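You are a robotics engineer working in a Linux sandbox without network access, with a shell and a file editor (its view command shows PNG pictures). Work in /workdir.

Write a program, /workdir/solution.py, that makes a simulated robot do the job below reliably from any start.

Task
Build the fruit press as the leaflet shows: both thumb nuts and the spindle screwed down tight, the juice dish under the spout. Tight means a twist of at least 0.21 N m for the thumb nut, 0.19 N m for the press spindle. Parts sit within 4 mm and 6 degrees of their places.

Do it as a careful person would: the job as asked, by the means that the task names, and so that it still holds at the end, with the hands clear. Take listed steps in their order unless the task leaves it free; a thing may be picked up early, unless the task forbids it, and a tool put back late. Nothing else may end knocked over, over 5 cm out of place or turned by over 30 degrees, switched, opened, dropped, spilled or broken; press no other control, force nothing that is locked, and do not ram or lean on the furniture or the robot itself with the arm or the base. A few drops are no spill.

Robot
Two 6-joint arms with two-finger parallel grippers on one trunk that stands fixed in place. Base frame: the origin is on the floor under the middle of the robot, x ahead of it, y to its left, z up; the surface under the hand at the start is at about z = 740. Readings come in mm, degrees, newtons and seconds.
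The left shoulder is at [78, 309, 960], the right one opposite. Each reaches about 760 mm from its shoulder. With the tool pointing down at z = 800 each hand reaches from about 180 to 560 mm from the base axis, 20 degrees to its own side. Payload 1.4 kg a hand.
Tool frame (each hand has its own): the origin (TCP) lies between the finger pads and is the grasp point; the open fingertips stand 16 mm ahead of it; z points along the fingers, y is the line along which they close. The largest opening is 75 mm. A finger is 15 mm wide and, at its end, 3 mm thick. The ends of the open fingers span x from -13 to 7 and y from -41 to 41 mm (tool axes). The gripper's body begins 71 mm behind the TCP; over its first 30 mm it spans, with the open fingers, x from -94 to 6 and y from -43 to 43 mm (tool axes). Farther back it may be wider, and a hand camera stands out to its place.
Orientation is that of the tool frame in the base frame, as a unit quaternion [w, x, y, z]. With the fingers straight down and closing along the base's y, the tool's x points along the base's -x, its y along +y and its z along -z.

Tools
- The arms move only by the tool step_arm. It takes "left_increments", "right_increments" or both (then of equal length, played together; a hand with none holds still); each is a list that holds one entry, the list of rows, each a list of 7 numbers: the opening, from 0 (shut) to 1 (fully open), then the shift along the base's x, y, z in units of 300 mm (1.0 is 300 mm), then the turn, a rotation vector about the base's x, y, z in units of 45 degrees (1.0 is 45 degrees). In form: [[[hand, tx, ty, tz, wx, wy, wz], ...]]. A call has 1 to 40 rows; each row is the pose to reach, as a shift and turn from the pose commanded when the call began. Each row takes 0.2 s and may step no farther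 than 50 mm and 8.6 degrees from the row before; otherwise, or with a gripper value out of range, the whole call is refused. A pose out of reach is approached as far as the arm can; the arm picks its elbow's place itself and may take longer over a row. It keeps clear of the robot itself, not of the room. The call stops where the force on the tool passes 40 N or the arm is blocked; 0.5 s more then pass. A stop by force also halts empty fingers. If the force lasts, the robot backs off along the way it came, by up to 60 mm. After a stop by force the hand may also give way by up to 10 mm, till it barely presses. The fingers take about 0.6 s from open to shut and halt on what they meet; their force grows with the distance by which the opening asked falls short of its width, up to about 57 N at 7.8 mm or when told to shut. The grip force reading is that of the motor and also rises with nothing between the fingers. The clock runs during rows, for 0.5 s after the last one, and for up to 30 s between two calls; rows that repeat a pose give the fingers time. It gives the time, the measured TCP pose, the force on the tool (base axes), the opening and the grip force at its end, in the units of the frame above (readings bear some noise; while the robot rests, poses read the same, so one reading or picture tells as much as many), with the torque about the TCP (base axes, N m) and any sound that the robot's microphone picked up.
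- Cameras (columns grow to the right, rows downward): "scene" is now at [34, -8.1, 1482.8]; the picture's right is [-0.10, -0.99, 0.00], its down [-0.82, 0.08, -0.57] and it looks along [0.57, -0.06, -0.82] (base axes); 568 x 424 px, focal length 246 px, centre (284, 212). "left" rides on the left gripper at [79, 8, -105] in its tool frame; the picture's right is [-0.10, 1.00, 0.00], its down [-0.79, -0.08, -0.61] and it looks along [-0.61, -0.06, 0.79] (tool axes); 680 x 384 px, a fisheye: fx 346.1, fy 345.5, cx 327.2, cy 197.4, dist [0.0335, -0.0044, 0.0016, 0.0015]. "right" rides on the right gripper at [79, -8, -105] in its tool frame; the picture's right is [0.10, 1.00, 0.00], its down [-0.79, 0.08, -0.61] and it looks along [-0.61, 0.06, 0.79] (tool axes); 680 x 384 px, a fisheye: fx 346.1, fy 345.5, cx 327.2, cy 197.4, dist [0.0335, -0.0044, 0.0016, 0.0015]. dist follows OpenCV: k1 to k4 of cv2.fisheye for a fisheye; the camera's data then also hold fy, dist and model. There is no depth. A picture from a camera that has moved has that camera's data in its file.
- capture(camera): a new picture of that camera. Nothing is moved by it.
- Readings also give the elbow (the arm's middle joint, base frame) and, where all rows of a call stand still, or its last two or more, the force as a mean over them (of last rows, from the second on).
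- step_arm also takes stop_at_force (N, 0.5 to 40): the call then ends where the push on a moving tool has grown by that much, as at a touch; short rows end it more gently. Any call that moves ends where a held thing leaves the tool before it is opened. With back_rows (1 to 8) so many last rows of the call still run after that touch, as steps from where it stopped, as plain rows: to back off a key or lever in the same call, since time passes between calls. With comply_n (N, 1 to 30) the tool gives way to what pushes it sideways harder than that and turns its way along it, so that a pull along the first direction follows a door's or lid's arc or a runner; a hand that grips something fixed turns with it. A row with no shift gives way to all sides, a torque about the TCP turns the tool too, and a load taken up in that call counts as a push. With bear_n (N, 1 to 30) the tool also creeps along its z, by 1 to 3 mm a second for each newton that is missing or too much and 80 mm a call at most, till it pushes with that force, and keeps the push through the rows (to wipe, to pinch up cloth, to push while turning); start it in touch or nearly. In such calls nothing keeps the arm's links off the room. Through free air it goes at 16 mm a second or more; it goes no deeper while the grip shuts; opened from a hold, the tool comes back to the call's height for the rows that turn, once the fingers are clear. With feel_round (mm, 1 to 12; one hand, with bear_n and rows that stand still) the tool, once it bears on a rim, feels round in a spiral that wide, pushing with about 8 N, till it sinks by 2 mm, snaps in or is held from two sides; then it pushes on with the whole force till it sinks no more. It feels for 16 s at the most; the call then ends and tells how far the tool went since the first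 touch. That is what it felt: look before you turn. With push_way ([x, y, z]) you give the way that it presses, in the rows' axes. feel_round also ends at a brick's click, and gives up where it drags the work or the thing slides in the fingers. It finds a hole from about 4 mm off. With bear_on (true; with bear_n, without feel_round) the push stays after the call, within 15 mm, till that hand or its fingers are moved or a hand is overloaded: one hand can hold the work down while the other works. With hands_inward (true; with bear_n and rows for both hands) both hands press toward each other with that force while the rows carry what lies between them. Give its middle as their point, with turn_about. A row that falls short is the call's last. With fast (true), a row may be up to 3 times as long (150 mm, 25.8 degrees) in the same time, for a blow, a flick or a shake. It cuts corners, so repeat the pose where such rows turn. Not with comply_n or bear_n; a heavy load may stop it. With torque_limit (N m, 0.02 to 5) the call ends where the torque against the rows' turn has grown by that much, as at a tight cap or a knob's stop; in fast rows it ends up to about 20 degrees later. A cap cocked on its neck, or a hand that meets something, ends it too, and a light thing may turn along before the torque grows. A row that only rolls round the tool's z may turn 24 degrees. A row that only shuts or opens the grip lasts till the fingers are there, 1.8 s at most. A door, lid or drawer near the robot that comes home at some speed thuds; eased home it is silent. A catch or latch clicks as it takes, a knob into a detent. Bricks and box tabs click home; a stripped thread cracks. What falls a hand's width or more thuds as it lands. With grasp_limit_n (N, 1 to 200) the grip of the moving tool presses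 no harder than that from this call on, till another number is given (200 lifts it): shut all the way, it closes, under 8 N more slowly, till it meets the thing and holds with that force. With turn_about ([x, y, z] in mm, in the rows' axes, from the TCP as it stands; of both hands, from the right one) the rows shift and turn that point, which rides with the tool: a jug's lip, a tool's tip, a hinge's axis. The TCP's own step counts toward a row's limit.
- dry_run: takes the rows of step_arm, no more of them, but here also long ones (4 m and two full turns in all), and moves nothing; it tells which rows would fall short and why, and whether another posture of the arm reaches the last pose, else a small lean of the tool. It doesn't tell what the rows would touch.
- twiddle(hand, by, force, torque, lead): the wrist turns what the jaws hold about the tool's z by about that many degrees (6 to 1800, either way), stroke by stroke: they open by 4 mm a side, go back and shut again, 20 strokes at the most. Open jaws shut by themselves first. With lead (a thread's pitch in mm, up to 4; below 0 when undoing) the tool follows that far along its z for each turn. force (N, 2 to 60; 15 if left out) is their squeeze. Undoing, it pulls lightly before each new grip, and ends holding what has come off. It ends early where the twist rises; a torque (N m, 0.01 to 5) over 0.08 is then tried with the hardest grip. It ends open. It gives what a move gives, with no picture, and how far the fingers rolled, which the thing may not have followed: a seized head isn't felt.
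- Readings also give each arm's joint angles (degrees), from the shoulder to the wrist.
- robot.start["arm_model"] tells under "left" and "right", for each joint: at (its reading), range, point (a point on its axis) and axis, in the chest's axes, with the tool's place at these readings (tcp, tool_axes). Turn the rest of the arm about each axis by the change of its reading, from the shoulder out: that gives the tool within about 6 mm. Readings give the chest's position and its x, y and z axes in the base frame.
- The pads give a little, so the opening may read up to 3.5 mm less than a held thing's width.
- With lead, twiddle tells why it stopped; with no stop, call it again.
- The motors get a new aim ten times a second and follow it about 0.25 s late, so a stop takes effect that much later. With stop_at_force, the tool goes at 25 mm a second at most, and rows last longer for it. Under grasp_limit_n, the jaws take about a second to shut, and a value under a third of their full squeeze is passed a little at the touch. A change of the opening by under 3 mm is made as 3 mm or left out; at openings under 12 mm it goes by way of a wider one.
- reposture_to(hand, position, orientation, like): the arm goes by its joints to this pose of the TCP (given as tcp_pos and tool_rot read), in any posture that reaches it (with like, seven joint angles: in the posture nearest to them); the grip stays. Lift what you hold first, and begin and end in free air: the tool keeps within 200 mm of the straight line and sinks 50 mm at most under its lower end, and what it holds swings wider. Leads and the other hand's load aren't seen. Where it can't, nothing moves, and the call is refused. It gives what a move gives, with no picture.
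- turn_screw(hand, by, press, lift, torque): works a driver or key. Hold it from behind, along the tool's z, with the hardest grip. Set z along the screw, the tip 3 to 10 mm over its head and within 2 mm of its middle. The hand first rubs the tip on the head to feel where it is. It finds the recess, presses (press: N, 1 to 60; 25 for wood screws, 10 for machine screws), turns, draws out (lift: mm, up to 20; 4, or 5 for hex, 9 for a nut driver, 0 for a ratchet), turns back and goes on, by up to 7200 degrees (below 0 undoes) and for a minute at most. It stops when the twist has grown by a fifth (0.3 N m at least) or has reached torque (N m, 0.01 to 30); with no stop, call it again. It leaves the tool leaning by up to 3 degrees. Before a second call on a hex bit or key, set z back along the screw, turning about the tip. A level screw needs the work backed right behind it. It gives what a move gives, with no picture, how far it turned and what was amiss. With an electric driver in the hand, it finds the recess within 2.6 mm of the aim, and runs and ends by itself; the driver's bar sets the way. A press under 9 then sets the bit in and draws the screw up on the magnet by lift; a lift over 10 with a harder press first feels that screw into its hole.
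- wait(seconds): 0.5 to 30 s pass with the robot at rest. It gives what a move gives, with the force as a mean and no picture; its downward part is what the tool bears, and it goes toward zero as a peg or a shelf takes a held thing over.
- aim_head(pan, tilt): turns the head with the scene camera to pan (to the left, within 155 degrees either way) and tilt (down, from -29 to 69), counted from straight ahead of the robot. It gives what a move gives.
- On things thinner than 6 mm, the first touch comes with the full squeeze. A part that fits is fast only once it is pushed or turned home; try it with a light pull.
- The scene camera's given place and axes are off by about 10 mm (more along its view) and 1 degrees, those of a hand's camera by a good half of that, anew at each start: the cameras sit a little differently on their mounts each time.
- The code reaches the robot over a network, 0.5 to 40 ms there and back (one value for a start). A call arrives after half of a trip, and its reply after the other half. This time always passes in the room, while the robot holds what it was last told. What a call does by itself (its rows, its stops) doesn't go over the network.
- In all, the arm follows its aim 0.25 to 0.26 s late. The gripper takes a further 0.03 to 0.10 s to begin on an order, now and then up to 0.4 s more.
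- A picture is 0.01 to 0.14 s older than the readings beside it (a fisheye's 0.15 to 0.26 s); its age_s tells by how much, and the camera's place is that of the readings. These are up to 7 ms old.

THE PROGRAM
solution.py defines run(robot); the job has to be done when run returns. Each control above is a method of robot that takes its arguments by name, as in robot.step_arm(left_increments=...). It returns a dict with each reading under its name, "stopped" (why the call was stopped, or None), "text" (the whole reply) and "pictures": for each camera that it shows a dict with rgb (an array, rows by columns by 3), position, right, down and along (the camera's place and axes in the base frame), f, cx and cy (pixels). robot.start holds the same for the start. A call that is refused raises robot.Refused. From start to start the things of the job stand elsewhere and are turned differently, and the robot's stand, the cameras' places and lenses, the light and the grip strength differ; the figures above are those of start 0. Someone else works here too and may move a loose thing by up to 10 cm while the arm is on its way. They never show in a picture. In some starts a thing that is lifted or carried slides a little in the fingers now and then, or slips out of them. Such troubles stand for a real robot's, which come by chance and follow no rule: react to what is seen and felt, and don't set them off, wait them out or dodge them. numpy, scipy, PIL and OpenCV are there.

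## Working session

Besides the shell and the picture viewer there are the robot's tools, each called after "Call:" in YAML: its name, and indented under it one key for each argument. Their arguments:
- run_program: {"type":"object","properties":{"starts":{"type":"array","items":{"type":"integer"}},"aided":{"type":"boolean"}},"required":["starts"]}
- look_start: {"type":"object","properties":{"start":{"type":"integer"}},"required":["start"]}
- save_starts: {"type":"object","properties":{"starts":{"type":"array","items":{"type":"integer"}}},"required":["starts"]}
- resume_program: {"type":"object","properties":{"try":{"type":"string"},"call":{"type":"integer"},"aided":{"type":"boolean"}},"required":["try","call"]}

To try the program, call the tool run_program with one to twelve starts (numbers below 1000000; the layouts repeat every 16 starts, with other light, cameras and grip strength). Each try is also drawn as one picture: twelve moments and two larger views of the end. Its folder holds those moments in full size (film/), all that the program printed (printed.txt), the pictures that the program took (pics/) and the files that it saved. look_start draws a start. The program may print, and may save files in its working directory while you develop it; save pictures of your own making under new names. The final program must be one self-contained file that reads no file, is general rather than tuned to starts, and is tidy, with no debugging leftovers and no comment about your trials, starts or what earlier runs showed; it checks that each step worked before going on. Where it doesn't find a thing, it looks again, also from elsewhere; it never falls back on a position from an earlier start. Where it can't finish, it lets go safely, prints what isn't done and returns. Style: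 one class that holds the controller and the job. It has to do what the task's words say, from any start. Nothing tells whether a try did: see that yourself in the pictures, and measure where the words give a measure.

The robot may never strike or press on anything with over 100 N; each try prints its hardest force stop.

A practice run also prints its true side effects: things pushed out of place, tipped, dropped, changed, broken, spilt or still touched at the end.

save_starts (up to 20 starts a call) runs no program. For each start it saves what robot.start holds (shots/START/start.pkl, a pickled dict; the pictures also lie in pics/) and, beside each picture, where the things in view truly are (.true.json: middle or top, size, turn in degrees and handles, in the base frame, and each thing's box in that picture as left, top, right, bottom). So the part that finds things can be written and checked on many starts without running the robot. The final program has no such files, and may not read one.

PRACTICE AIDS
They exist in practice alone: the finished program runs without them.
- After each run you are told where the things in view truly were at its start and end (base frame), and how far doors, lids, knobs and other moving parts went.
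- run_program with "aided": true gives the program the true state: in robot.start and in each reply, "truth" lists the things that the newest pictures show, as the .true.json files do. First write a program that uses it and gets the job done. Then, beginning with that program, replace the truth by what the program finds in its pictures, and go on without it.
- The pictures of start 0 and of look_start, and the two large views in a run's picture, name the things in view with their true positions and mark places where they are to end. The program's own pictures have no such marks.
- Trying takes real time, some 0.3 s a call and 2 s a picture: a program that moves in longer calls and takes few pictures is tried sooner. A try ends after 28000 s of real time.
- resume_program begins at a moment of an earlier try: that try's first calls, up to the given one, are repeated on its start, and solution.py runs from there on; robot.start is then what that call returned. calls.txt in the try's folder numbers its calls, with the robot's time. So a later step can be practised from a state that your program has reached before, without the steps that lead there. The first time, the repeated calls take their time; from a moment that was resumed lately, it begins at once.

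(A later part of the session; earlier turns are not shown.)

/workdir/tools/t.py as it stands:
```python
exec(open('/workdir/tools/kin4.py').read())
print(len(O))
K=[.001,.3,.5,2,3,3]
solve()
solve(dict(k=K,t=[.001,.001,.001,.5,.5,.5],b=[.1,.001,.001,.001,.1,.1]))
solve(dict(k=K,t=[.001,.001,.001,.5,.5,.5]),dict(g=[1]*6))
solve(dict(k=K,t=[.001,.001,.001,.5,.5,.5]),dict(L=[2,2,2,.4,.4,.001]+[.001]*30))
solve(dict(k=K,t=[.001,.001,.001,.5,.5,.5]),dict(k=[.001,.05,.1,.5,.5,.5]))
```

```bash
cd /workdir && cat src/e_robot.py
```

```text
class Trouble(Exception):
    """A step did not go as planned."""


def scatter(*sizes):
    return np.diag(np.square(sizes).astype(float))


def new_thing(sort, where=None):
    """A thing lies at pose, or, once it is part of the press, at seat in the press's frame."""
    return SimpleNamespace(kind=sort, shape=sort.shape, pose=where, seat=None)


OFFSETS, MOUNT, DRIFT, GRIP = slice(0, 6), slice(6, 12), slice(12, 18), slice(42, 48)
DRIFT_SIZES = np.array([0.5, 0.5, 0.5, 0.15, 0.15, 0.15])


class FruitPress:
    """The controller of both arms, and the job.

    A Kalman filter holds where the press stands and, for each arm, the offsets of its joint
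    readings, the error of its camera's mount and a small drift that fades as the arm moves.
    All poses in the methods are true ones as far as that filter knows them.
    """

    def __init__(self, robot):
        self.robot = robot
        self.state = np.array([0, 0, BLOCK_HEIGHT, 0, 0, -0.8] + [0] * 42)
        doubts = [1.2, .8, .8, 2.5, 1.8, 2.5, 5, 4, 6, .6, .6, .6, *DRIFT_SIZES]
        self.spread = scatter(15, 15, 3, 2, .25, .3, *doubts, *doubts, *[1] * 6)
        self.left, self.right = self.arms = [
            SimpleNamespace(name=name, side=side, part=np.arange(18) + first, play=np.zeros(6), joints=None,
                            load=None, grip=None, asked=robot.start[name + "_opening"])
            for name, side, first in (("left", 1, 6), ("right", -1, 24))]
        self.things = []
        self.note(robot.start)
        for arm in self.arms:
            arm.command = arm.joints.copy()
            arm.mount = inverse(forward(arm.side, arm.joints)) @ given_place(robot.start["pictures"][arm.name])

    # -- readings and calibration -------------------------------------------------------------
    def note(self, reply):
        self.reading = reply
        for arm in self.arms:
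            w, x, y, z = reply[arm.name + "_tool_rot"]
            arm.opening = reply[arm.name + "_opening"]
            self.note_pose(arm, pose(reply[arm.name + "_tcp_pos"], Rotation.from_quat([x, y, z, w]).as_matrix()),
                           np.delete(np.array(reply[arm.name + "_joint angles"], float), 2))
        return reply

    def note_pose(self, arm, read, listed):
        joints = joints_for(arm.side, read)
        if joints is None or np.abs(joints - listed).max() > 2:
            joints = listed
        if arm.joints is not None:
            arm.play = np.clip(arm.play - (joints - arm.joints), -JOINT_PLAY, JOINT_PLAY)
            keep, drift = np.exp(-np.abs(joints - arm.joints).max() / 25), arm.part[DRIFT]
            self.state[drift] *= keep
            self.spread[drift] *= keep
            self.spread[:, drift] *= keep
            self.spread[drift, drift] += (1 - keep ** 2) * DRIFT_SIZES ** 2
        arm.joints = joints

    def press(self, state=None):
        state = self.state if state is None else state
        return shift(*state[:3]) @ spin(2, state[3])

    def trunk(self, state=None):
        roll, pitch = (self.state if state is None else state)[4:6]
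        return shift(z=960) @ spin(0, roll) @ spin(1, pitch) @ shift(z=-960)

    def posture(self, arm, state=None):
        errors = (self.state if state is None else state)[arm.part]
        return arm.joints + arm.play + sag(arm.joints) + errors[OFFSETS]

    def hand(self, arm, state=None):
        errors = (self.state if state is None else state)[arm.part]
        return nudge(self.trunk(state) @ forward(arm.side, self.posture(arm, state)), errors[DRIFT])

    def camera(self, arm, state=None):
        errors = (self.state if state is None else state)[arm.part]
        return self.hand(arm, state) @ nudge(arm.mount, errors[MOUNT])

    def grip(self, arm, state=None):
        """The pose of the held thing in the tool's frame."""
        return nudge(arm.grip, (self.state if state is None else state)[GRIP])

    def held(self, arm, state=None):
        return self.hand(arm, state) @ self.grip(arm, state)

    def where(self, thing):
        for arm in self.arms:
            if arm.load is thing:
                return self.held(arm)
        return thing.pose if thing.seat is None else self.press() @ thing.seat

    def other(self, arm):
        return self.right if arm is self.left else self.left

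    def solids(self, *skip):
        known = [t for t in self.things if t.pose is not None and not any(t is s for s in skip)]
        return [s for thing in known for s in placed(shape((), thing.shape.solids), self.where(thing)).solids]

    def balls(self, arm):
        return moved_balls(np.vstack(arm_balls(arm.side, self.posture(arm), arm.opening)), self.trunk())

    def look(self, arm):
        """A picture from the hand's camera, taken at rest."""
        for _ in range(3):
            before = forward(arm.side, arm.joints)
            time.sleep(0.3)
            picture = self.robot.capture(camera=arm.name)["pictures"][arm.name]
            self.note_pose(arm, given_place(picture) @ inverse(arm.mount), arm.joints)
            if np.abs(offset(before, forward(arm.side, arm.joints))).max() < 0.35:
                break
        return self.view_of(arm, picture)

    def view_of(self, arm, picture):
        view = make_view(picture, self.camera(arm))
        balls = np.vstack([self.balls(a) for a in self.arms])
        view.arm = arm
        view.cover = balls[np.linalg.norm(balls[:, :3] - view.place[:3, 3], axis=1) > balls[:, 3] + 25]
        return view

    def learn(self, view, thing, where, noise, others=(), least=0.55, count=30):
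        """Fit a thing whose pose where(state) the filter predicts, and correct the filter by it."""
        def seen(state):
            return view.place @ inverse(self.camera(view.arm, state)) @ where(state)

        start = seen(self.state)
        rates = np.column_stack([offset(start, seen(self.state + 0.01 * e)) * 100 for e in np.eye(48)])
        spread = rates @ self.spread @ rates.T + noise
        result = self.last_fit = locate([view], thing, start, spread, others)
        if result.share < least or result.count < count:
            return False
        gain = self.spread @ rates.T @ np.linalg.inv(spread)
        miss, before = offset(start, result.pose), self.state.copy()
        for _ in range(2):
            self.state = before + gain @ miss
            miss = offset(seen(self.state), result.pose) + rates @ (self.state - before)
        self.spread += gain @ (result.spread - spread) @ gain.T
        view.place = self.camera(view.arm)
        return True

    def learn_fingers(self, view):
        view.cover, cover = view.cover[:0], view.cover
        found = self.learn(view, finger_shape(view.arm.opening), lambda state: self.hand(view.arm, state),
                           scatter(.5, .3, .6, .4, .4, .4), least=0.7)
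        view.place, view.cover = self.camera(view.arm), cover
        return found

    def learn_press(self, view):
        return self.learn(view, PRESS, self.press, scatter(.2, .2, .2, .1, .1, .1), self.solids())

    # -- moving ---------------------------------------------------------------------------------
    def posture_for(self, arm, t):
        return joints_for(arm.side, inverse(self.trunk()) @ nudge(t, -self.state[arm.part[DRIFT]]))

    def send(self, arm, postures, openings=None, **options):
        """Play postures as rows, taking up the joints' play; tells why it stopped, if it did."""
        openings = np.broadcast_to(arm.asked if openings is None else openings, len(postures))
        play, last, motors = arm.play, self.posture(arm), []
        for q in postures:
            if q is None:
                raise Trouble("a pose is out of reach")
            play = np.where(np.abs(q - last) > 0.03, -np.sign(q - last) * JOINT_PLAY, play)
            motors.append(q - play - sag(q) - self.state[arm.part[OFFSETS]])
            last = np.where(np.abs(q - last) > 0.03, q, last)
        for first in range(0, len(motors), 40):
            origin, batch = forward(arm.side, arm.command), slice(first, first + 40)
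            rows = [[float(np.clip(opening / WIDEST, 0, 1)),
                     *(offset(origin, forward(arm.side, q)) / (300, 300, 300, 45, 45, 45)).tolist()]
                    for q, opening in zip(motors[batch], openings[batch])]
            reply = self.note(self.robot.step_arm(**{arm.name + "_increments": [rows]}, **options))
            arm.command, arm.asked = motors[batch][-1], openings[batch][-1]
            short = np.linalg.norm(offset(forward(arm.side, arm.command), forward(arm.side, arm.joints))[:3])
            if reply["stopped"] or short > 18:
                arm.command = arm.joints.copy()
                return reply["stopped"] or "fell short"
        return None

    def line_to(self, arm, start, goal, pace):
        """Postures along a straight line, pace mm (and a third as many degrees) apart."""
        step = offset(start, goal)
        count = np.ceil(max(np.linalg.norm(step[:3]) / pace, np.linalg.norm(step[3:]) / min(pace / 3, 7), 1))
        return [self.posture_for(arm, nudge(start, step * k / count)) for k in np.arange(count) + 1]

    def glide(self, arm, legs, opening=None, **options):
        """Go along straight legs, each given by its end and its pace."""
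        starts = [self.hand(arm)] + [end for end, _ in legs]
        return self.send(arm, [q for start, leg in zip(starts, legs) for q in self.line_to(arm, start, *leg)],
                         opening, **options)

    def jaws(self, arm, opening, **options):
        row = [float(np.clip(opening / WIDEST, 0, 1)), 0, 0, 0, 0, 0, 0]
        self.note(self.robot.step_arm(**{arm.name + "_increments": [[row] * 2]}, **options))
        arm.asked = opening

    def obstacles(self, *skip):
        return (placed(SURROUNDINGS, shift(z=self.state[2])).solids + placed(PRESS, self.press()).solids
                + self.solids(*skip, self.left.load, self.right.load))

    def roomer(self, arm, solids):
        """A function that tells how much room a posture leaves around the arm and its load."""
        planes, others, trunk = stacked(solids), self.balls(self.other(arm)), self.trunk()
        load = np.zeros((0, 4))
        if arm.load is not None:
            points = arm.load.shape.edges[::1 + len(arm.load.shape.edges) // 60, :3]
            load = np.insert(apply(self.grip(arm), np.vstack([points, points * (1, 1, 0)])), 3, 0, axis=1)

        def room(q, opening):
            if slack(q) < 0:
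                return -np.inf
            hand, lower, upper = (moved_balls(b, trunk) for b in arm_balls(arm.side, q, opening))
            hand = np.vstack([hand, moved_balls(load, trunk @ forward(arm.side, q))])
            balls = np.vstack([hand, lower])
            return min((gaps(planes, balls) - 0.15 * balls[:, 3]).min(), apart(balls, others) - 15,
                       apart(hand, upper) - 15)
        return room

    def spaced(self, arm, corners, pace):
        """Postures through the corners, with the tool at most pace mm a row and eased at both ends."""
        fine = np.vstack([np.linspace(a, b, 12)[:-1] for a, b in zip(corners, corners[1:])] + [corners[-1]])
        tools = [forward(arm.side, q) for q in fine]
        steps = np.array([offset(a, b) for a, b in zip(tools, tools[1:])])
        rows = np.maximum.reduce([np.linalg.norm(steps[:, :3], axis=1) / pace,
                                  np.linalg.norm(steps[:, 3:], axis=1) / min(pace / 4, 7),
                                  np.abs(np.diff(fine, axis=0)).max(axis=1) / 10]) + 1e-6
        marks = np.concatenate([[0], np.cumsum(rows)])
        shares = np.ones(int(marks[-1]) + 4)
        shares[[0, -2, -1]] = 0.5, 0.4, 0.1
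        at = np.cumsum(shares) / shares.sum() * marks[-1]
        return np.column_stack([np.interp(at, marks, column) for column in fine.T])

    def route(self, arm, goal, room, opening):
        start = self.posture(arm)
        ends = np.array([room(start, opening), room(goal, opening)])
        tools = np.array([forward(arm.side, q)[:3, 3] for q in (start, goal)])

        def free(q):
            away = np.linalg.norm(tools - forward(arm.side, q)[:3, 3], axis=1)
            return room(q, opening) > min(14, *(ends + 0.15 * away - 1.5))

        random = np.random.default_rng(0)
        for attempt in range(400):
            size = min(attempt / 4, 35)
            lifts = (random.normal(size=(2, 6)) * (0.3, 0.5, 0.5, 0.5, 0.4, 0.3) - (0, 1, 0, 0, 0, 0)) * size
            shares = np.sort(random.random(2)) if attempt % 2 else np.array([0.05, 0.95])
            corners = [start, *(start + shares[:, None] * (goal - start) + lifts), goal]
            path = self.spaced(arm, corners, 12)
            if all(free(q) for q in path[random.permutation(len(path))]):
                return corners
        raise Trouble("no free way for the %s arm" % arm.name)

    def travel(self, arm, goal, opening=None):
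        """Go round the obstacles to a pose."""
        goal = self.posture_for(arm, goal)
        if goal is None:
            raise Trouble("a pose is out of reach")
        widest = max(arm.opening, arm.asked if opening is None else opening)
        corners = self.route(arm, goal, self.roomer(arm, self.obstacles()), widest)
        path = self.spaced(arm, corners, 40 if arm.load is None else 30)
        if self.send(arm, [*path, goal], opening):
            raise Trouble("the %s arm was stopped on its way" % arm.name)

    def park(self, arm):
        rest = tool((330, 370 * arm.side, 1030), 0, 20)
        if np.abs(offset(self.hand(arm), rest)).max() > 15:
            self.travel(arm, rest)

    # -- looking --------------------------------------------------------------------------------
    def lookout(self, arm, point, distance, heading, slant):
        """The tool pose from which the camera sees point, slant degrees off straight down."""
        t = tool((0, 0, 0), heading, slant - 24)
        way = np.sin(np.radians(slant)) * flat(heading) - np.cos(np.radians(slant)) * UP
        t[:3, 3] = point - distance * way - apply(t, arm.mount[:3, 3])
        return t

    def facing(self, arm, point):
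        return bearing(np.asarray(point)[:2] - (60, 300 * arm.side))

    def go_look(self, arm, points, distance, swing=0.0, slant=40.0, skip=(), move_only=False):
        """Take a picture of the points from as near to the wished side as room and sight allow."""
        points = np.atleast_2d(points)
        middle, solids = points.mean(axis=0), self.obstacles(*skip)
        room = self.roomer(arm, self.obstacles())
        cover = self.balls(self.other(arm))
        best, least = None, np.inf
        for turn, tip, more in sorted(itertools.product(range(-90, 91, 15), range(-30, 41, 10), (0, 50, 110)),
                                      key=lambda c: abs(c[0]) + 1.5 * abs(c[1]) + 0.4 * c[2]):
            cost = abs(turn) + 1.5 * abs(tip) + 0.4 * more
            if cost > least:
                break
            t = self.lookout(arm, middle, distance + more, self.facing(arm, middle) + swing + turn, slant + tip)
            q = self.posture_for(arm, t)
            if slack(q) > 7 and room(q, WIDEST) > 15:
                cost += 200 * hidden(solids, cover, apply(t, arm.mount[:3, 3]), points).mean()
                if cost < least:
                    best, least = t, cost
        if best is None:
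            raise Trouble("no place to look from")
        self.travel(arm, best, WIDEST if arm.load is None else None)
        return None if move_only else self.look(arm)

    def find_press(self):
        for arm in self.arms:
            self.learn_fingers(self.view_of(arm, self.robot.start["pictures"][arm.name]))
        for arm in self.arms:
            self.send(arm, self.spaced(arm, [self.posture(arm), self.posture_for(
                arm, tool((330, 370 * arm.side, 1030), 0, 20))], 40), WIDEST)
        self.note(self.robot.aim_head(pan=0, tilt=55))
        picture = self.robot.capture(camera="scene")["pictures"]["scene"]
        view = make_view(picture, given_place(picture))
        green = (view.soft[..., 1] - view.soft[..., 0]) / (view.soft.mean(axis=2) + 20)
        row, column = np.unravel_index(cv2.GaussianBlur(np.minimum(green, 0.3), (0, 0), 7).argmax(), green.shape)
        middle = on_level(view, (column, row), 803) + 8 * UP
        fits = [locate([view], PRESS, shift(*middle) @ spin(2, yaw), scatter(9, 9, 9, 1, 1, 6), tries=1)
                for yaw in range(0, 360, 15)]
        best = max(fits, key=lambda f: f.count)
        self.state[:4] = *best.pose[:2, 3], BLOCK_HEIGHT, bearing(best.pose[:, 0])
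        return best, fits

    def calibrate(self, arm):
        for swing, slant, distance in ((0, 45, 300), (-35, 35, 260), (35, 60, 240), (0, 65, 230), (25, 35, 260)):
            view = self.go_look(arm, self.press()[:3, 3] + 3 * UP, distance, swing * arm.side, slant)
            self.learn_fingers(view)
            self.learn_press(view)
```

```bash
cd /workdir && cat src/f_hands.py tools/devlib.py tools/mk.py
```

```text
    # -- taking and placing -----------------------------------------------------------------------
    def merit(self, arm, room, poses, opening):
        """How comfortable a series of tool poses is; below zero it cannot be done."""
        postures = [self.posture_for(arm, t) for t in poses]
        least = min(7, min(slack(q) for q in postures) / 2 - 1.5)
        for q in postures:
            least = least if least < 0 else min(least, room(q, opening))
        return least

    def way_in(self, t):
        """The tool poses by which the hand comes to a grasp at t; the first gives a view of it."""
        return [shift(z=30) @ t @ shift(z=-30), shift(z=22) @ t @ shift(z=-10), shift(z=10) @ t, t]

    def at_seat(self, seat, way):
        """The pose of a part that is a step of way (in the press's axes) short of its seat."""
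        return self.press() @ shift(*way) @ seat

    def plan(self, things, seat, path):
        """Choose the arm, the thing and the grip that leave the most room at both ends."""
        sort, best = things[0].kind, None
        upright = [turn for turn in sort.turns if turn[2, 2] > 0]
        for arm in self.arms:
            at_press = self.roomer(arm, self.obstacles(*things))
            rooms = [self.roomer(arm, self.obstacles(thing)) for thing in things]
            for rank, (grip, width) in enumerate(sort.grips):
                ends = [self.merit(arm, at_press, [self.at_seat(seat @ turn, way) @ grip for way in path[::-1]],
                                   width + 5) for turn in upright]
                placing = max(ends)
                for thing, room, turn in [(t, r, u) for t, r in zip(things, rooms) for u in sort.turns] * int(placing > 0):
                    grasp = self.where(thing) @ turn @ grip
                    taking = self.merit(arm, room, [*self.way_in(grasp)[::-1], shift(z=30) @ grasp], width + sort.spare)
                    score = (min(taking, placing) + 0.15 * (taking + placing) - 0.01 * rank
                             - 0.01 * abs(lean(grip) - 150) + 3 * (lean(thing.pose) > 30))
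                    if taking > 0 and (best is None or score > best.score):
                        best = SimpleNamespace(arm=arm, thing=thing, turn=turn, grip=grip, width=width, score=score,
                                               seat=seat @ upright[int(np.argmax(ends))], merits=(taking, placing))
        return best

    def sight(self, view, thing, spread, model=None, least=0.55):
        """Fit a thing near its known pose, and keep the new pose if it is there."""
        others = placed(PRESS, self.press()).solids + self.solids(thing)
        result = self.last_fit = locate([view], model or thing.shape, self.where(thing), spread, others)
        if result.share < least or result.count < 20:
            return False
        thing.pose = result.pose
        return True

    def hold(self, arm, thing):
        """Note that the fingers have shut on a thing."""
        arm.grip, arm.load, thing.seat = inverse(self.hand(arm)) @ self.where(thing), thing, None
        self.state[GRIP], self.spread[GRIP], self.spread[:, GRIP] = 0, 0, 0
        self.doubt_grip(arm, 1.5, 1.2, 1.5, 1.0, 1.5, 1.0)

    def doubt_grip(self, arm, *sizes):
        carry = lever(self.grip(arm)[:3, 3])
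        self.spread[GRIP, GRIP] += carry @ scatter(*sizes) @ carry.T

    def take(self, plan):
        """Grasp a thing as planned and lift it."""
        arm, thing, sort = plan.arm, plan.thing, plan.thing.kind
        thing.pose = self.where(thing) @ plan.turn
        self.park(self.other(arm))
        self.travel(arm, self.way_in(thing.pose @ plan.grip)[0], min(plan.width + sort.spare, WIDEST))
        view = self.look(arm)
        before = thing.pose
        found = self.sight(view, thing, scatter(4, 4, 1, .7, .7, 2), stave_shape(POCKET_DEPTH) if sort is STAVE else None)
        log("sight", sort.name, found, self.last_fit.share, offset(before, thing.pose)); keep(self, view, "pre", thing)
        if not found:
            raise Trouble("the %s is not where it was" % sort.name)
        way = self.way_in(shift(z=-1.2) @ thing.pose @ plan.grip)
        if self.glide(arm, list(zip(way[1:], (6, 4, 2))), stop_at_force=18):
            raise Trouble("the hand met something on its way to the %s" % sort.name)
        log("at grasp", offset(way[3], self.hand(arm)))
        self.jaws(arm, 0, grasp_limit_n=sort.squeeze)
        log("shut", offset(way[3], self.hand(arm)), *state_of(self, arm))
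        if not -4.5 < arm.opening - plan.width < 2.5:
            raise Trouble("the fingers missed the %s" % sort.name)
        self.hold(arm, thing)
        if self.glide(arm, [(shift(z=32) @ self.hand(arm), 4)]):
            raise Trouble("the %s did not come up" % sort.name)
        log("lifted", *state_of(self, arm))

    def measure(self, arm, cameras):
        """Find the held thing and the press in the same pictures."""
        found = False
        for camera in cameras:
            view = self.look(camera)
            a = self.learn_press(view); s1 = self.last_fit.share, self.last_fit.count
            others = placed(PRESS, self.press()).solids + self.solids(arm.load)
            b = self.learn(view, arm.load.shape, lambda state: self.held(arm, state),
                           scatter(.15, .15, .4, .15, .15, .3), others, least=0.5, count=18)
            found |= b
            log(" see", camera.name, a, *s1, b, self.last_fit.share, self.last_fit.count, "grip", self.state[GRIP]); keep(self, view, "hover", arm.load)
        return found

    def hand_at(self, arm, seat, way):
        return self.at_seat(seat, way) @ inverse(self.grip(arm))

    def astray(self, arm, seat):
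        """How far the held thing is from its seat, in the press's axes."""
        return offset(seat, inverse(self.press()) @ self.held(arm))

    def line_up(self, arm, seat, path, marks):
        """Carry the held thing to the start of its path and measure it there from two sides."""
        helper = self.other(arm)
        self.travel(arm, shift(z=18) @ self.hand_at(arm, seat, path[0]))
        self.doubt_grip(arm, 1.5, .3, 1.5, .5, 2.5, .5)
        self.measure(arm, [arm])
        self.glide(arm, [(self.hand_at(arm, seat, path[0]), 3)])
        heading = bearing(-self.hand(arm)[:3, 0] + self.hand(arm)[:3, 2])
        swing = wrap(2 * (heading + 90 - self.facing(helper, self.state))) / 2
        self.go_look(helper, apply(self.at_seat(seat, path[0]), marks), 230, np.clip(swing, -40, 40), 50, move_only=True)
        self.measure(arm, [arm, helper])
        log("lined up", self.astray(arm, seat))

    def lower(self, arm, seat, path, beyond=2.0):
        """Bring the held thing along its path; tells how far from the path's end it came to rest."""
        start = nudge(self.hand_at(arm, seat, path[0]), (2, 2, 3, 0, 0, 0))
        ways = [*path[:-1], np.subtract(path[-1], beyond * UP)]
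        stopped = self.glide(arm, [(start, 4)] + [(self.hand_at(arm, seat, way), 1.6 if k < 2 else 3)
                                                  for k, way in enumerate(ways)], stop_at_force=14)
        log("lowered", stopped, self.astray(arm, seat), *state_of(self, arm))
        return self.astray(arm, seat)[:3] - path[-1]

    def let_go(self, arm, seat):
        """Open the fingers a little and draw them away."""
        thing = arm.load
        self.jaws(arm, arm.opening + (6 if thing.kind is STAVE else 10))
        thing.pose, thing.seat, arm.load = self.press() @ seat, seat, None
        self.glide(arm, list(zip(self.way_in(self.hand(arm))[2::-1], (3, 5, 8))))

    def inspect(self, thing, cameras):
        """How far a thing lies from its seat, in the press's axes, or None if it is not seen there."""
        views = [self.look(camera) for camera in cameras]
        for view in views:
            self.learn_press(view)
        model = stave_shape(SLOT_DEPTH) if thing.kind is STAVE else thing.shape
        spread = scatter(.3, .3, 3, 1.5, 1.5, 1) if thing.kind is STAVE else scatter(1.5, 1.5, 3, 2, 2, 1)
        result = locate(views, model, self.where(thing), spread, placed(PRESS, self.press()).solids + self.solids(thing))
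        miss = offset(thing.seat, inverse(self.press()) @ result.pose)
        log("inspect", result.share, result.count, miss)
        for view in views: keep(self, view, "after", SimpleNamespace(kind=thing.kind, pose=result.pose, seat=None))
        return miss if result.share > 0.5 else None
import pickle,time,traceback
np.set_printoptions(precision=2,suppress=True,linewidth=170)
LOGF=[];SHOTS=[];T0=time.time()
def log(*a):
    LOGF.append(' '.join(('%.2f'%x if isinstance(x,(float,np.floating)) else str(x)) for x in a))
def keep(J,view,tag,thing=None):
    SHOTS.append(dict(tag=tag,arm=view.arm.name,rgb=view.rgb.astype(np.uint8),place=view.place.copy(),lens=view.lens,dist=view.dist,cover=view.cover.astype(np.float32),press=J.press(),hand=J.hand(view.arm),
        kind=thing and thing.kind.name,held=thing and J.where(thing),things=[(t.kind.name,J.where(t)) for t in J.things if t is not thing and t.pose is not None]));LOGF[-1:]=[''.join(LOGF[-1:])+' #%d'%(len(SHOTS)-1)]
def finish():
    open('out.txt','w').write('\n'.join(LOGF)+'\n')
    if SHOTS: pickle.dump(SHOTS,open('shots.pkl','wb'))
def guarded(f):
    def run(robot):
        try: f(robot)
        except Exception: log(traceback.format_exc());print(traceback.format_exc()[-600:])
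        finally: log('real %.0f'%(time.time()-T0));finish()
    return run
def truths(robot):
    T=robot.capture(camera='scene')['truth'];return T['things'] if isinstance(T,dict) else T
KINDS={k.name:k for k in (STAVE,HOOP,PLATE,BEAM,DISH,NUT,SPINDLE,RACK,TRAY,LEAFLET)}
def dev_things(J,T):
    d=J.press()@shift(-36);b=[t for t in T if t['name']=='press base'][0];S=shift(*(d[:2,3]-b['centre'][:2]),J.state[2]-813)
    M={'beech stave':STAVE,'steel hoop':HOOP,'pressing plate':PLATE,'cross beam':BEAM,'juice dish':DISH,'thumb nut':NUT};J.things=[]
    for t in T:
        if t['name'] in M: J.things.append(new_thing(M[t['name']],S@shift(*t['centre'][:2],t['foot_top_z'][0])@spin(2,t['yaw']+90)))
    st=[t for t in J.things if t.kind is STAVE];c=np.mean([t.pose[:3,3] for t in st],0)
    J.things.append(new_thing(RACK,pose(c,st[0].pose[:3,:3])@shift(-85.5,0,-5)))
    p=J.things[-1].pose[:3,3];q=J.press()[:3,3]
    J.things.append(new_thing(LEAFLET,shift(p[0]+175,q[1],740)))
def of(J,k): return [t for t in J.things if t.kind is k]
def state_of(J,a): return 'F',np.array(J.reading[a.name+'_contact_force']),'T',np.array(J.reading[a.name+'_ft_torque']),'w',J.reading[a.name+'_opening'],J.reading[a.name+'_grasp_force']
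class Counter:
    def __init__(s,r): s.r=r;s.n=0;s.start=r.start;s.Refused=r.Refused
    def __getattr__(s,k):
        def f(**a): s.n+=1;return getattr(s.r,k)(**a)
        return f
CHECKS={}
def check(J,name):
    "checkpoint for resume"
    A=[{**a.__dict__,'load':None if a.load is None else [t is a.load for t in J.things].index(True)} for a in J.arms]
    CHECKS[name]=dict(n=J.robot.n,state=J.state.copy(),spread=J.spread.copy(),arms=pickle.loads(pickle.dumps(A)),things=[({**t.__dict__,'kind':t.kind.name,'shape':None}) for t in J.things])
    log('CHECK',name,'call',J.robot.n,'t',J.reading['time']);pickle.dump(CHECKS,open('checks.pkl','wb'))
def restore(robot):
    import base64,zlib
    C=pickle.loads(zlib.decompress(base64.b64decode(SAVED)));J=FruitPress.__new__(FruitPress);J.robot=Counter(robot);J.robot.n=C['n'];J.state,J.spread=C['state'],C['spread']
    J.things=[SimpleNamespace(**{**t,'kind':KINDS[t['kind']],'shape':KINDS[t['kind']].shape}) for t in C['things']]
    J.left,J.right=J.arms=[SimpleNamespace(**{**a,'load':None if a['load'] is None else J.things[a['load']]}) for a in C['arms']];J.note(J.robot.wait(seconds=.5));return J
# mk.py [dev_script [run checkpoint]] : solution.py = src parts + tools/devlib.py + dev script ; no arg = final
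import sys,glob,pickle,base64,zlib,os
s=''.join(open(f).read().rstrip('\n')+('\n\n' if os.path.basename(f)[0]>='e' else '\n\n\n') for f in sorted(glob.glob('/workdir/src/[a-y]_*.py')))
if len(sys.argv)>1:
    s+='\n'+open('/workdir/tools/devlib.py').read()+'\n'+open(sys.argv[1]).read()
    if len(sys.argv)>2:
        d=glob.glob('/workdir/runs/'+sys.argv[2]+'*')[0];C=pickle.load(open(d+'/checks.pkl','rb'))[sys.argv[3]];print('resume',os.path.basename(d),'call',C['n'])
        s+='\nSAVED=%r\n'%base64.b64encode(zlib.compress(pickle.dumps(C)))
else: s=s.rstrip('\n')+'\n\n\n'+open('/workdir/src/z_run.py').read()
open('/workdir/solution.py','w').write(s);compile(s,'solution.py','exec');print(s.count('\n'),'lines')
```

```bash
cd /workdir && cat dev/st1.py; cat tools/sv.py tools/world.py tools/dv.py; cat /tmp/t.py; ls runs; ls runs/013*; cat tools/lay.py; python tools/lay.py
```

```text
@guarded
def run(robot):
    J=FruitPress(robot);J.find_press();T=truths(robot);dev_things(J,T);L,Rr=J.arms
    J.calibrate(Rr);J.park(Rr);J.calibrate(L);J.things=[];dev_things(J,T)
    log(J.state[:6],J.state[6:].reshape(-1,6))
    staves=[t for t in J.things if t.name=='stave'];rack=[t for t in J.things if t.name=='rack'][0]
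    STAND=stave_shape(POCKET_DEPTH)
    v=J.go_look(L,[t.pose[:3,3]+50*UP for t in staves],330,0,35,skip=staves)
    f=locate([v],join(*[placed(STAND,p) for p in POCKETS]),rack.pose,scatter(8,8,1.5,.3,.3,1.5));log('rack',f.share,offset(rack.pose,f.pose));rack.pose=f.pose
    for t,p in zip(staves,POCKETS): t.pose=rack.pose@p
    for slot in (72,108,288,252):
        best=None;free=[t for t in staves if t.seat is None]
        for hd,tilt in itertools.product((0,90,180,270),range(0,81,10)):
            g=pinch((0,0,82),hd,tilt);w=(23 if hd%180==0 else 9)
            room=J.roomer(L,J.obstacles(),w+6)
            m1,seat=max(((J.merit(L,room,[shift(z=z)@J.press()@s@g for z in (3,15,35)]),s) for s in [spin(2,slot)@shift(50,0,-SLOT_DEPTH)@spin(2,k) for k in(0,180)]),key=lambda c:c[0])
            if m1<0: continue
            for t in free:
                m=J.merit(L,J.roomer(L,J.obstacles(t),w+14),J.way_in(t.pose@g)+[shift(z=30)@t.pose@g]);m=min(m,m1)+.1*(m+m1)-.02*tilt
                if best is None or m>best[0]: best=m,t,g,w,seat,hd,tilt
        m,t,g,w,seat,hd,tilt=best;log('== slot',slot,'merit',m,'hd',hd,'tilt',tilt,t.pose[:3,3])
        J.travel(L,J.way_in(t.pose@g)[0],w+14);v=J.look(L);keep(J,v,'pre');p0=t.pose
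        ok=J.sight(v,t,scatter(2,2,1,1,1,1.5),STAND);log('sight',ok,J.last_fit.share,offset(p0,t.pose))
        W=J.way_in(t.pose@g);J.send(L,J.line_to(L,J.hand(L),W[1],6)+J.line_to(L,W[1],W[2],4)+J.line_to(L,W[2],W[3],2))
        log('at grasp',offset(W[3],J.hand(L)),*state_of(J,L));J.jaws(L,0,grasp_limit_n=35);log('shut',offset(W[3],J.hand(L)),*state_of(J,L));J.hold(L,t)
        r=J.glide(L,shift(z=30)@J.hand(L),4);log('lift',r,*state_of(J,L))
        goal=lambda z:shift(z=SLOT_DEPTH+z)@J.press()@seat
        J.travel(L,J.hand_for(L,goal(25)));J.glide(L,J.hand_for(L,goal(7)),3)
        def sd(): 
            f=lambda s:inverse(J.press(s))@J.held(L,s);a=f(J.state);Rm=np.column_stack([offset(a,f(J.state+.01*e))*100 for e in np.eye(48)]);return np.sqrt(np.diag(Rm@J.spread@Rm.T))
        def measure(arms):
            for a in arms:
                v=J.look(a);x=J.learn_press(v);s1=J.last_fit.share,J.last_fit.count;y=J.learn_load(L,v);keep(J,v,'hover');SHOTS[-1]['held']=J.held(L)
                log(' see',a.name,x,*s1,y,J.last_fit.share,J.last_fit.count,'off',offset(goal(0),J.held(L)),'sd',sd()[:3],'grip',J.state[GRIP])
        measure([L])
        pts=apply(goal(0),[(0,0,0),(0,0,10),(0,0,30)])+3*UP
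        J.go_look(Rr,pts,230,30,50);measure([Rr])
        via=nudge(J.hand_for(L,goal(4)),[2,2,7,0,0,0]);J.send(L,J.line_to(L,J.hand(L),via,4)+J.line_to(L,via,J.hand_for(L,goal(4)),1.3));measure([L,Rr]);log('hover',*state_of(J,L))
        r=J.send(L,J.line_to(L,J.hand_for(L,goal(4)),J.hand_for(L,goal(-16)),1.5),stop_at_force=14);log('down',r,offset(goal(0),J.held(L)),*state_of(J,L));log(J.reading['text'][:300])
        measure([L,Rr])
        t.seat=inverse(J.press())@J.held(L)
        if t.seat[2,3]>-3: log('not in');break
        J.jaws(L,w+7);L.load=None;W=J.way_in(J.hand(L));J.send(L,J.line_to(L,W[3],W[2],3)+J.line_to(L,W[2],W[0],8));log('back',offset(W[0],J.hand(L)))
        for a in (L,Rr):
            v=J.look(a);J.learn_press(v);keep(J,v,'after');f=locate([v],stave_shape(SLOT_DEPTH),J.press()@seat,scatter(.3,.3,4,2,2,1),J.solids(t));log(' stands',f.share,offset(J.press()@seat,f.pose))
        J.park(Rr)
# sv.py run idx-list scale cols [crop radius mm-free]
exec(open('/workdir/tools/world.py').read())
S=pickle.load(open(glob.glob('runs/'+sys.argv[1]+'*/shots.pkl')[0],'rb'));ims=[]
if len(sys.argv)<3: print([(i,s['tag'],s['arm'][0]) for i,s in enumerate(S)]);sys.exit()
for k in eval(sys.argv[2]):
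    s=S[k];v=shot_view(s);it=[(PRESS,s['press'])]
    if s.get('held') is not None: it.append((KINDS[s['kind']].shape,s['held']))
    R=int(sys.argv[5]) if len(sys.argv)>5 else 0;crop=None
    if R: c=np.clip(project(v,it[-1][1][:3,3]),(R,min(R,192)),(680-R,max(384-R,192)));crop=(c[0]-R,c[1]-R,c[0]+R,c[1]+R)
    oth=[x for n,t in s['things'] for x in placed(KINDS[n].shape,t).solids]
    ims.append(draw(v,it if not os.environ.get('RAW') else [],float(sys.argv[3]),crop,oth,text='%d %s'%(k,s['tag'])))
sheet(ims,int(sys.argv[4]))
exec(open('/workdir/tools/dv.py').read());exec(open('/workdir/tools/devlib.py').read())
def truth_of(s):
    T={}
    for c in ['scene','right','left']:
        for t in json.load(open(f'/workdir/shots/{s}/pics/000_{c}.true.json'))['things']: T[(t['name'],tuple(t['centre']))]=t
    return list(T.values())
def world(s):
    S=pickle.load(open(f'/workdir/shots/{s}/start.pkl','rb'));J=FruitPress(SimpleNamespace(start=S));T=truth_of(s);b=[t for t in T if t['name']=='press base'][0]
    W=shift(*b['centre'][:2],813)@spin(2,b['yaw']+90)@shift(36);J.state[:4]=[*W[:3,3],bearing(W[:,0])];dev_things(J,T)
    for a in J.arms: a.joints=joints_for(a.side,tool((330,370*a.side,1030),0,20))
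    return J
# dev utilities on top of src/
import pickle,json,time,sys,glob,os
for _f in sorted(['x']): exec(compile(''.join(open(f).read()+'\n' for f in sorted(glob.glob('/workdir/src/[a-y]_*.py'))),'src','exec'))
np.set_printoptions(precision=2,suppress=True,linewidth=170)
def given(c):
    R=np.array([c['right'],c['down'],c['along']],float).T;u,_,v=np.linalg.svd(R);return pose(c['position'],u@v)
def tcp(r,h): q=r[h+'_tool_rot'];return pose(r[h+'_tcp_pos'],Rotation.from_quat([*q[1:],q[0]]).as_matrix())
def draw(view,items,sc=2,crop=None,others=(),text=''):
    im=cv2.resize(np.clip(view.rgb,0,255).astype(np.uint8)[:,:,::-1],None,fx=sc,fy=sc,interpolation=cv2.INTER_CUBIC).copy()
    for k,(th,t) in enumerate(items):
        m=match_edges(view,th,t,others,3)
        if m is None: continue
        miss,merit,st=nearest_peaks(m,np.zeros(len(m.index)),1)
        for u,e,s_ in zip(m.pixels,miss,st):
            c=(0,255,255) if abs(e)<1.2 and s_>.3 else (255,0,255)
            cv2.circle(im,tuple(((u+.5)*sc*16-8).round().astype(int).tolist()),int(9*max(1,sc/2)),c,-1,cv2.LINE_AA,4)
    if crop is not None: x0,y0,x1,y1=[int(v*sc) for v in crop];im=im[max(y0,0):y1,max(x0,0):x1]
    if view.dist is not None: im=im[::-1,::-1].copy()
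    cv2.putText(im,text,(4,14),0,.5,(255,0,0),1)
    return im
def sheet(ims,cols,out='view/a.png'):
    H=max(i.shape[0] for i in ims);W=max(i.shape[1] for i in ims)
    ims=[cv2.copyMakeBorder(i,0,H-i.shape[0],0,W-i.shape[1],0) for i in ims]
    while len(ims)%cols: ims.append(ims[0]*0)
    cv2.imwrite(out,np.vstack([np.hstack(ims[i:i+cols]) for i in range(0,len(ims),cols)]))
def shot_view(s):
    v=make_view(dict(rgb=s['rgb'],f=s['lens'][0],fy=s['lens'][1],cx=s['lens'][2],cy=s['lens'][3],dist=s['dist']),s['place']);v.cover=s['cover'].astype(float);return v
exec(open('/workdir/tools/world.py').read())
def desc(J,p):
    if p is None: return 'NONE'
    t=J.press()@p.seat@p.grip
    return '%s%s t%.0f z%.0f m%.1f/%.1f'%(p.arm.name[0].upper(),'' if p.thing.kind is not STAVE else 'nw'[p.width<20],180-lean(p.grip),apply(p.grip,(0,0,8))[2],*p.merits)
for s in eval(sys.argv[1]):
  J=world(s);t0=time.time();print('L%d'%s,J.state[[0,1,3]].round(),end=' ')
  for slot in(288,252,72,108,144,216,36,180,0,324):
    p=J.plan([t for t in of(J,STAVE) if t.seat is None],spin(2,slot)@shift(50,0,-SLOT_DEPTH),[(0,0,22),(0,0,8)]);print('%d:'%slot,desc(J,p),end='; ')
    if p: p.thing.seat=p.seat
  for k,seat,path in ((HOOP,shift(z=59.5),[(0,0,20),(0,0,6)]),(PLATE,np.eye(4),[(0,0,83),(0,0,40),(0,0,0)]),(BEAM,shift(z=SHOULDER),[(0,0,36),(0,0,0)]),(NUT,shift(0,105,118),[(0,0,10),(0,0,0)]),(DISH,shift(-95,0,BOARD),[(-42,0,12),(-38,0,3),(0,0,3),(0,0,0)])):
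    if not of(J,k): continue
    p=J.plan(of(J,k),seat,path);print('\n   ' if k is HOOP else '',k.name,desc(J,p),end=';');of(J,k)[0].seat=seat
  print(' %.0fs'%(time.time()-t0))
002_start1
003_start0
004_start0
005_start0
005_start11
005_start3
005_start4
006_start2
007_start4
008_start4
009_start10
009_start2
009_start5
009_start7
010_start4
011_start4
012_start4
013_start4
calls.txt
film
film.png
out.txt
pics
printed.txt
shots.pkl
solution.py
import json,glob
for s in range(16):
    T={}
    for c in ['scene','right','left']:
        for t in json.load(open(f'shots/{s}/pics/000_{c}.true.json'))['things']:
            T[(t['name'],tuple(t['centre']))]=t
    print('--',s)
    st=[k[1][:2] for k in T if k[0]=='beech stave']
    print('  staves',len(st),sorted(st)[0],sorted(st)[-1],[T[k]['yaw'] for k in T if k[0]=='beech stave'])
    for k,t in sorted(T.items()):
        if k[0]!='beech stave': print('  ',t['name'],t['centre'],t['size'],t['yaw'],t['tilt'],t['foot_top_z'],{a:b for a,b in t.items() if a not in('name','centre','size','yaw','tilt','foot_top_z','box')})
-- 0
  staves 10 (515.0, 355.0) (590.0, 158.0) [-87.0, -87.0, -87.0, -87.0, -87.0, -87.0, -87.0, -87.0, -87.0, -87.0]
   cross beam [343.0, -340.0, 753.0] [238.0, 36.0, 16.0] -90.0 0 [745.0, 761.0] {}
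   juice dish [409.0, 438.0, 756.0] [56.0, 56.0, 33.0] -65.0 0 [740.0, 773.0] {}
   press base [480.0, -48.0, 836.0] [250.0, 220.0, 193.0] -89.0 0 [740.0, 933.0] {}
   pressing plate [538.0, -270.0, 789.0] [87.0, 87.0, 89.0] -90.0 0 [745.0, 834.0] {}
   steel hoop [403.0, 199.0, 752.0] [125.0, 125.0, 15.0] -87.0 0 [745.0, 760.0] {}
   thumb nut [300.0, -164.0, 749.0] [30.0, 30.0, 18.0] 96.0 0 [740.0, 758.0] {}
-- 1
  staves 10 (508.0, 307.0) (575.0, 207.0) [-89.0, -89.0, -89.0, -89.0, -89.0, -89.0, -89.0, -89.0, -89.0, -89.0]
   cross beam [343.0, -340.0, 753.0] [238.0, 36.0, 16.0] -90.0 0 [745.0, 761.0] {}
   juice dish [409.0, 362.0, 761.0] [56.0, 56.0, 33.0] 60.0 0 [745.0, 778.0] {}
   press base [487.0, -35.0, 836.0] [250.0, 220.0, 193.0] -94.0 0 [740.0, 933.0] {}
   pressing plate [538.0, -270.0, 789.0] [87.0, 87.0, 89.0] -90.0 0 [745.0, 834.0] {}
   steel hoop [390.0, 206.0, 752.0] [125.0, 125.0, 15.0] -89.0 0 [745.0, 760.0] {}
   thumb nut [442.0, -240.0, 754.0] [30.0, 30.0, 18.0] -23.0 0 [745.0, 763.0] {}
-- 2
  staves 10 (511.0, 218.0) (576.0, 418.0) [-90.0, -90.0, -90.0, -90.0, -90.0, -90.0, -90.0, -90.0, -90.0, -90.0]
   cross beam [343.0, -290.0, 753.0] [238.0, 36.0, 16.0] -90.0 0 [745.0, 761.0] {}
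   juice dish [374.0, 419.0, 761.0] [56.0, 56.0, 33.0] -144.0 0 [745.0, 778.0] {}
   press base [507.0, 20.0, 836.0] [250.0, 220.0, 193.0] -92.0 0 [740.0, 933.0] {}
   pressing plate [538.0, -220.0, 789.0] [87.0, 87.0, 89.0] -90.0 0 [745.0, 834.0] {}
   steel hoop [391.0, 268.0, 752.0] [125.0, 125.0, 15.0] -90.0 0 [745.0, 760.0] {}
   thumb nut [416.0, -169.0, 754.0] [30.0, 30.0, 18.0] -87.0 0 [745.0, 763.0] {}
-- 3
  staves 10 (453.0, 160.0) (518.0, 360.0) [-90.0, -90.0, -90.0, -90.0, -90.0, -90.0, -90.0, -90.0, -90.0, -90.0]
   cross beam [312.0, -346.0, 753.0] [238.0, 36.0, 16.0] -89.0 0 [745.0, 761.0] {}
   juice dish [287.0, 345.0, 761.0] [56.0, 56.0, 33.0] -169.0 0 [745.0, 778.0] {}
   press base [420.0, -39.0, 836.0] [250.0, 220.0, 193.0] -97.0 0 [740.0, 933.0] {}
   pressing plate [507.0, -274.0, 789.0] [87.0, 87.0, 89.0] -89.0 0 [745.0, 834.0] {}
   steel hoop [350.0, 202.0, 752.0] [125.0, 125.0, 15.0] -157.0 0 [745.0, 760.0] {}
   thumb nut [406.0, -234.0, 754.0] [30.0, 30.0, 18.0] 23.0 0 [745.0, 763.0] {}
-- 4
  staves 10 (455.0, 318.0) (524.0, 119.0) [-89.0, -89.0, -89.0, -89.0, -89.0, -89.0, -89.0, -89.0, -89.0, -89.0]
   cross beam [293.0, -390.0, 753.0] [238.0, 36.0, 16.0] -90.0 0 [745.0, 761.0] {}
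   juice dish [345.0, 283.0, 761.0] [56.0, 56.0, 33.0] 44.0 0 [745.0, 778.0] {}
   press base [407.0, -89.0, 836.0] [250.0, 220.0, 193.0] -84.0 0 [740.0, 933.0] {}
   pressing plate [488.0, -320.0, 789.0] [87.0, 87.0, 89.0] -90.0 0 [745.0, 834.0] {}
   steel hoop [338.0, 165.0, 752.0] [125.0, 125.0, 15.0] -89.0 0 [745.0, 760.0] {}
   thumb nut [395.0, -308.0, 754.0] [30.0, 30.0, 18.0] 92.0 0 [745.0, 763.0] {}
-- 5
  staves 10 (451.0, 309.0) (520.0, 111.0) [-89.0, -89.0, -89.0, -89.0, -89.0, -89.0, -89.0, -89.0, -89.0, -89.0]
   cross beam [293.0, -390.0, 753.0] [238.0, 36.0, 16.0] -90.0 0 [745.0, 761.0] {}
   juice dish [309.0, 275.0, 761.0] [56.0, 56.0, 33.0] -161.0 0 [745.0, 778.0] {}
   press base [439.0, -93.0, 836.0] [250.0, 220.0, 193.0] 179.0 0 [740.0, 933.0] {}
   pressing plate [488.0, -320.0, 789.0] [87.0, 87.0, 89.0] -90.0 0 [745.0, 834.0] {}
   steel hoop [334.0, 157.0, 752.0] [125.0, 125.0, 15.0] -89.0 0 [745.0, 760.0] {}
   thumb nut [230.0, -444.0, 749.0] [30.0, 30.0, 18.0] -55.0 0 [740.0, 758.0] {}
-- 6
  staves 10 (511.0, 419.0) (581.0, 220.0) [-89.0, -89.0, -89.0, -89.0, -89.0, -89.0, -89.0, -89.0, -89.0, -89.0]
   cross beam [343.0, -290.0, 753.0] [238.0, 36.0, 16.0] -90.0 0 [745.0, 761.0] {}
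   juice dish [347.0, 426.0, 761.0] [56.0, 56.0, 33.0] 78.0 0 [745.0, 778.0] {}
   press base [499.0, -8.0, 836.0] [250.0, 220.0, 193.0] -6.0 0 [740.0, 933.0] {}
   pressing plate [533.0, -231.0, 789.0] [87.0, 87.0, 89.0] 42.0 0 [745.0, 834.0] {}
   steel hoop [384.0, 250.0, 752.0] [125.0, 125.0, 15.0] -34.0 0 [745.0, 760.0] {}
   thumb nut [282.0, -307.0, 749.0] [30.0, 30.0, 18.0] 111.0 0 [740.0, 758.0] {}
-- 7
  staves 10 (447.0, 362.0) (523.0, 166.0) [-87.0, -87.0, -87.0, -87.0, -87.0, -87.0, -87.0, -87.0, -87.0, -87.0]
   cross beam [310.0, -326.0, 753.0] [238.0, 36.0, 16.0] -90.0 0 [745.0, 761.0] {}
   juice dish [379.0, 369.0, 761.0] [56.0, 56.0, 33.0] -112.0 0 [745.0, 778.0] {}
   press base [433.0, -40.0, 836.0] [250.0, 220.0, 193.0] -90.0 0 [740.0, 933.0] {}
   pressing plate [505.0, -255.0, 789.0] [87.0, 87.0, 89.0] -90.0 0 [745.0, 834.0] {}
   steel hoop [336.0, 186.0, 752.0] [125.0, 125.0, 15.0] -30.0 0 [745.0, 760.0] {}
   thumb nut [416.0, -212.0, 754.0] [30.0, 30.0, 18.0] 129.0 0 [745.0, 763.0] {}
-- 8
  staves 10 (505.0, 403.0) (578.0, 206.0) [-88.0, -88.0, -88.0, -88.0, -88.0, -88.0, -88.0, -88.0, -88.0, -88.0]
   cross beam [367.0, -315.0, 753.0] [238.0, 36.0, 16.0] -87.0 0 [745.0, 761.0] {}
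   juice dish [356.0, 480.0, 756.0] [56.0, 56.0, 33.0] 29.0 0 [740.0, 773.0] {}
   press base [477.0, 3.0, 836.0] [250.0, 220.0, 193.0] -92.0 0 [740.0, 933.0] {}
   pressing plate [544.0, -227.0, 789.0] [87.0, 87.0, 89.0] -90.0 0 [745.0, 834.0] {}
   steel hoop [391.0, 249.0, 752.0] [125.0, 125.0, 15.0] -88.0 0 [745.0, 760.0] {}
   thumb nut [444.0, -194.0, 754.0] [30.0, 30.0, 18.0] -62.0 0 [745.0, 763.0] {}
-- 9
  staves 10 (503.0, 160.0) (568.0, 360.0) [-90.0, -90.0, -90.0, -90.0, -90.0, -90.0, -90.0, -90.0, -90.0, -90.0]
   cross beam [353.0, -343.0, 753.0] [238.0, 36.0, 16.0] -95.0 0 [745.0, 761.0] {}
   juice dish [406.0, 438.0, 756.0] [56.0, 56.0, 33.0] -145.0 0 [740.0, 773.0] {}
   press base [451.0, -33.0, 836.0] [250.0, 220.0, 193.0] -87.0 0 [740.0, 933.0] {}
   pressing plate [553.0, -289.0, 789.0] [87.0, 87.0, 89.0] -95.0 0 [745.0, 834.0] {}
   steel hoop [383.0, 210.0, 752.0] [125.0, 125.0, 15.0] -90.0 0 [745.0, 760.0] {}
   thumb nut [454.0, -262.0, 754.0] [30.0, 30.0, 18.0] 145.0 0 [745.0, 763.0] {}
-- 10
  staves 10 (501.0, 210.0) (576.0, 407.0) [-93.0, -93.0, -93.0, -93.0, -93.0, -93.0, -93.0, -93.0, -93.0, -93.0]
   cross beam [343.0, -290.0, 753.0] [238.0, 36.0, 16.0] -90.0 0 [745.0, 761.0] {}
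   juice dish [426.0, 397.0, 761.0] [56.0, 56.0, 33.0] -162.0 0 [745.0, 778.0] {}
   press base [449.0, 8.0, 836.0] [250.0, 220.0, 193.0] -96.0 0 [740.0, 933.0] {}
   pressing plate [538.0, -220.0, 789.0] [87.0, 87.0, 89.0] -90.0 0 [745.0, 834.0] {}
   steel hoop [383.0, 266.0, 752.0] [125.0, 125.0, 15.0] -93.0 0 [745.0, 760.0] {}
   thumb nut [280.0, -266.0, 749.0] [30.0, 30.0, 18.0] 83.0 0 [740.0, 758.0] {}
-- 11
  staves 10 (503.0, 362.0) (583.0, 167.0) [-86.0, -86.0, -86.0, -86.0, -86.0, -86.0, -86.0, -86.0, -86.0, -86.0]
   cross beam [344.0, -326.0, 753.0] [238.0, 36.0, 16.0] -90.0 0 [745.0, 761.0] {}
   juice dish [443.0, 345.0, 761.0] [56.0, 56.0, 33.0] -54.0 0 [745.0, 778.0] {}
   press base [482.0, -35.0, 836.0] [250.0, 220.0, 193.0] -90.0 0 [740.0, 933.0] {}
   pressing plate [539.0, -257.0, 789.0] [87.0, 87.0, 89.0] -90.0 0 [745.0, 834.0] {}
   steel hoop [424.0, 191.0, 752.0] [125.0, 125.0, 15.0] 99.0 0 [745.0, 760.0] {}
   thumb nut [414.0, -237.0, 754.0] [30.0, 30.0, 18.0] -38.0 0 [745.0, 763.0] {}
-- 12
  staves 10 (511.0, 212.0) (581.0, 411.0) [-91.0, -91.0, -91.0, -91.0, -91.0, -91.0, -91.0, -91.0, -91.0, -91.0]
   cross beam [345.0, -288.0, 753.0] [238.0, 36.0, 16.0] -91.0 0 [745.0, 761.0] {}
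   juice dish [441.0, 383.0, 761.0] [56.0, 56.0, 33.0] -86.0 0 [745.0, 778.0] {}
   press base [471.0, 4.0, 836.0] [250.0, 220.0, 193.0] -86.0 0 [740.0, 933.0] {}
   pressing plate [542.0, -222.0, 789.0] [87.0, 87.0, 89.0] -91.0 0 [745.0, 834.0] {}
   steel hoop [410.0, 255.0, 752.0] [125.0, 125.0, 15.0] -71.0 0 [745.0, 760.0] {}
   thumb nut [461.0, -174.0, 754.0] [30.0, 30.0, 18.0] 155.0 0 [745.0, 763.0] {}
-- 13
  staves 10 (453.0, 160.0) (518.0, 360.0) [-90.0, -90.0, -90.0, -90.0, -90.0, -90.0, -90.0, -90.0, -90.0, -90.0]
   cross beam [293.0, -340.0, 753.0] [238.0, 36.0, 16.0] -90.0 0 [745.0, 761.0] {}
   juice dish [380.0, 329.0, 761.0] [56.0, 56.0, 33.0] -167.0 0 [745.0, 778.0] {}
   press base [446.0, -27.0, 836.0] [250.0, 220.0, 193.0] -88.0 0 [740.0, 933.0] {}
   pressing plate [488.0, -270.0, 789.0] [87.0, 87.0, 89.0] -90.0 0 [745.0, 834.0] {}
   steel hoop [333.0, 210.0, 752.0] [125.0, 125.0, 15.0] -90.0 0 [745.0, 760.0] {}
   thumb nut [384.0, -222.0, 754.0] [30.0, 30.0, 18.0] -142.0 0 [745.0, 763.0] {}
-- 14
  staves 10 (503.0, 210.0) (568.0, 410.0) [-90.0, -90.0, -90.0, -90.0, -90.0, -90.0, -90.0, -90.0, -90.0, -90.0]
   cross beam [342.0, -303.0, 753.0] [238.0, 36.0, 16.0] -91.0 0 [745.0, 761.0] {}
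   juice dish [445.0, 487.0, 756.0] [56.0, 56.0, 33.0] -118.0 0 [740.0, 773.0] {}
   press base [486.0, 11.0, 836.0] [250.0, 220.0, 193.0] -85.0 0 [740.0, 933.0] {}
   pressing plate [538.0, -238.0, 789.0] [87.0, 87.0, 89.0] -91.0 0 [745.0, 834.0] {}
   steel hoop [383.0, 260.0, 752.0] [125.0, 125.0, 15.0] -90.0 0 [745.0, 760.0] {}
   thumb nut [282.0, -222.0, 749.0] [30.0, 30.0, 18.0] -171.0 0 [740.0, 758.0] {}
-- 15
  staves 10 (453.0, 160.0) (518.0, 360.0) [-90.0, -90.0, -90.0, -90.0, -90.0, -90.0, -90.0, -90.0, -90.0, -90.0]
   cross beam [296.0, -330.0, 753.0] [238.0, 36.0, 16.0] -92.0 0 [745.0, 761.0] {}
   juice dish [307.0, 370.0, 761.0] [56.0, 56.0, 33.0] -131.0 0 [745.0, 778.0] {}
   press base [434.0, -39.0, 836.0] [250.0, 220.0, 193.0] -91.0 0 [740.0, 933.0] {}
   pressing plate [494.0, -268.0, 789.0] [87.0, 87.0, 89.0] -92.0 0 [745.0, 834.0] {}
   steel hoop [344.0, 187.0, 752.0] [125.0, 125.0, 15.0] 157.0 0 [745.0, 760.0] {}
   thumb nut [379.0, -273.0, 754.0] [30.0, 30.0, 18.0] -92.0 0 [745.0, 763.0] {}
```

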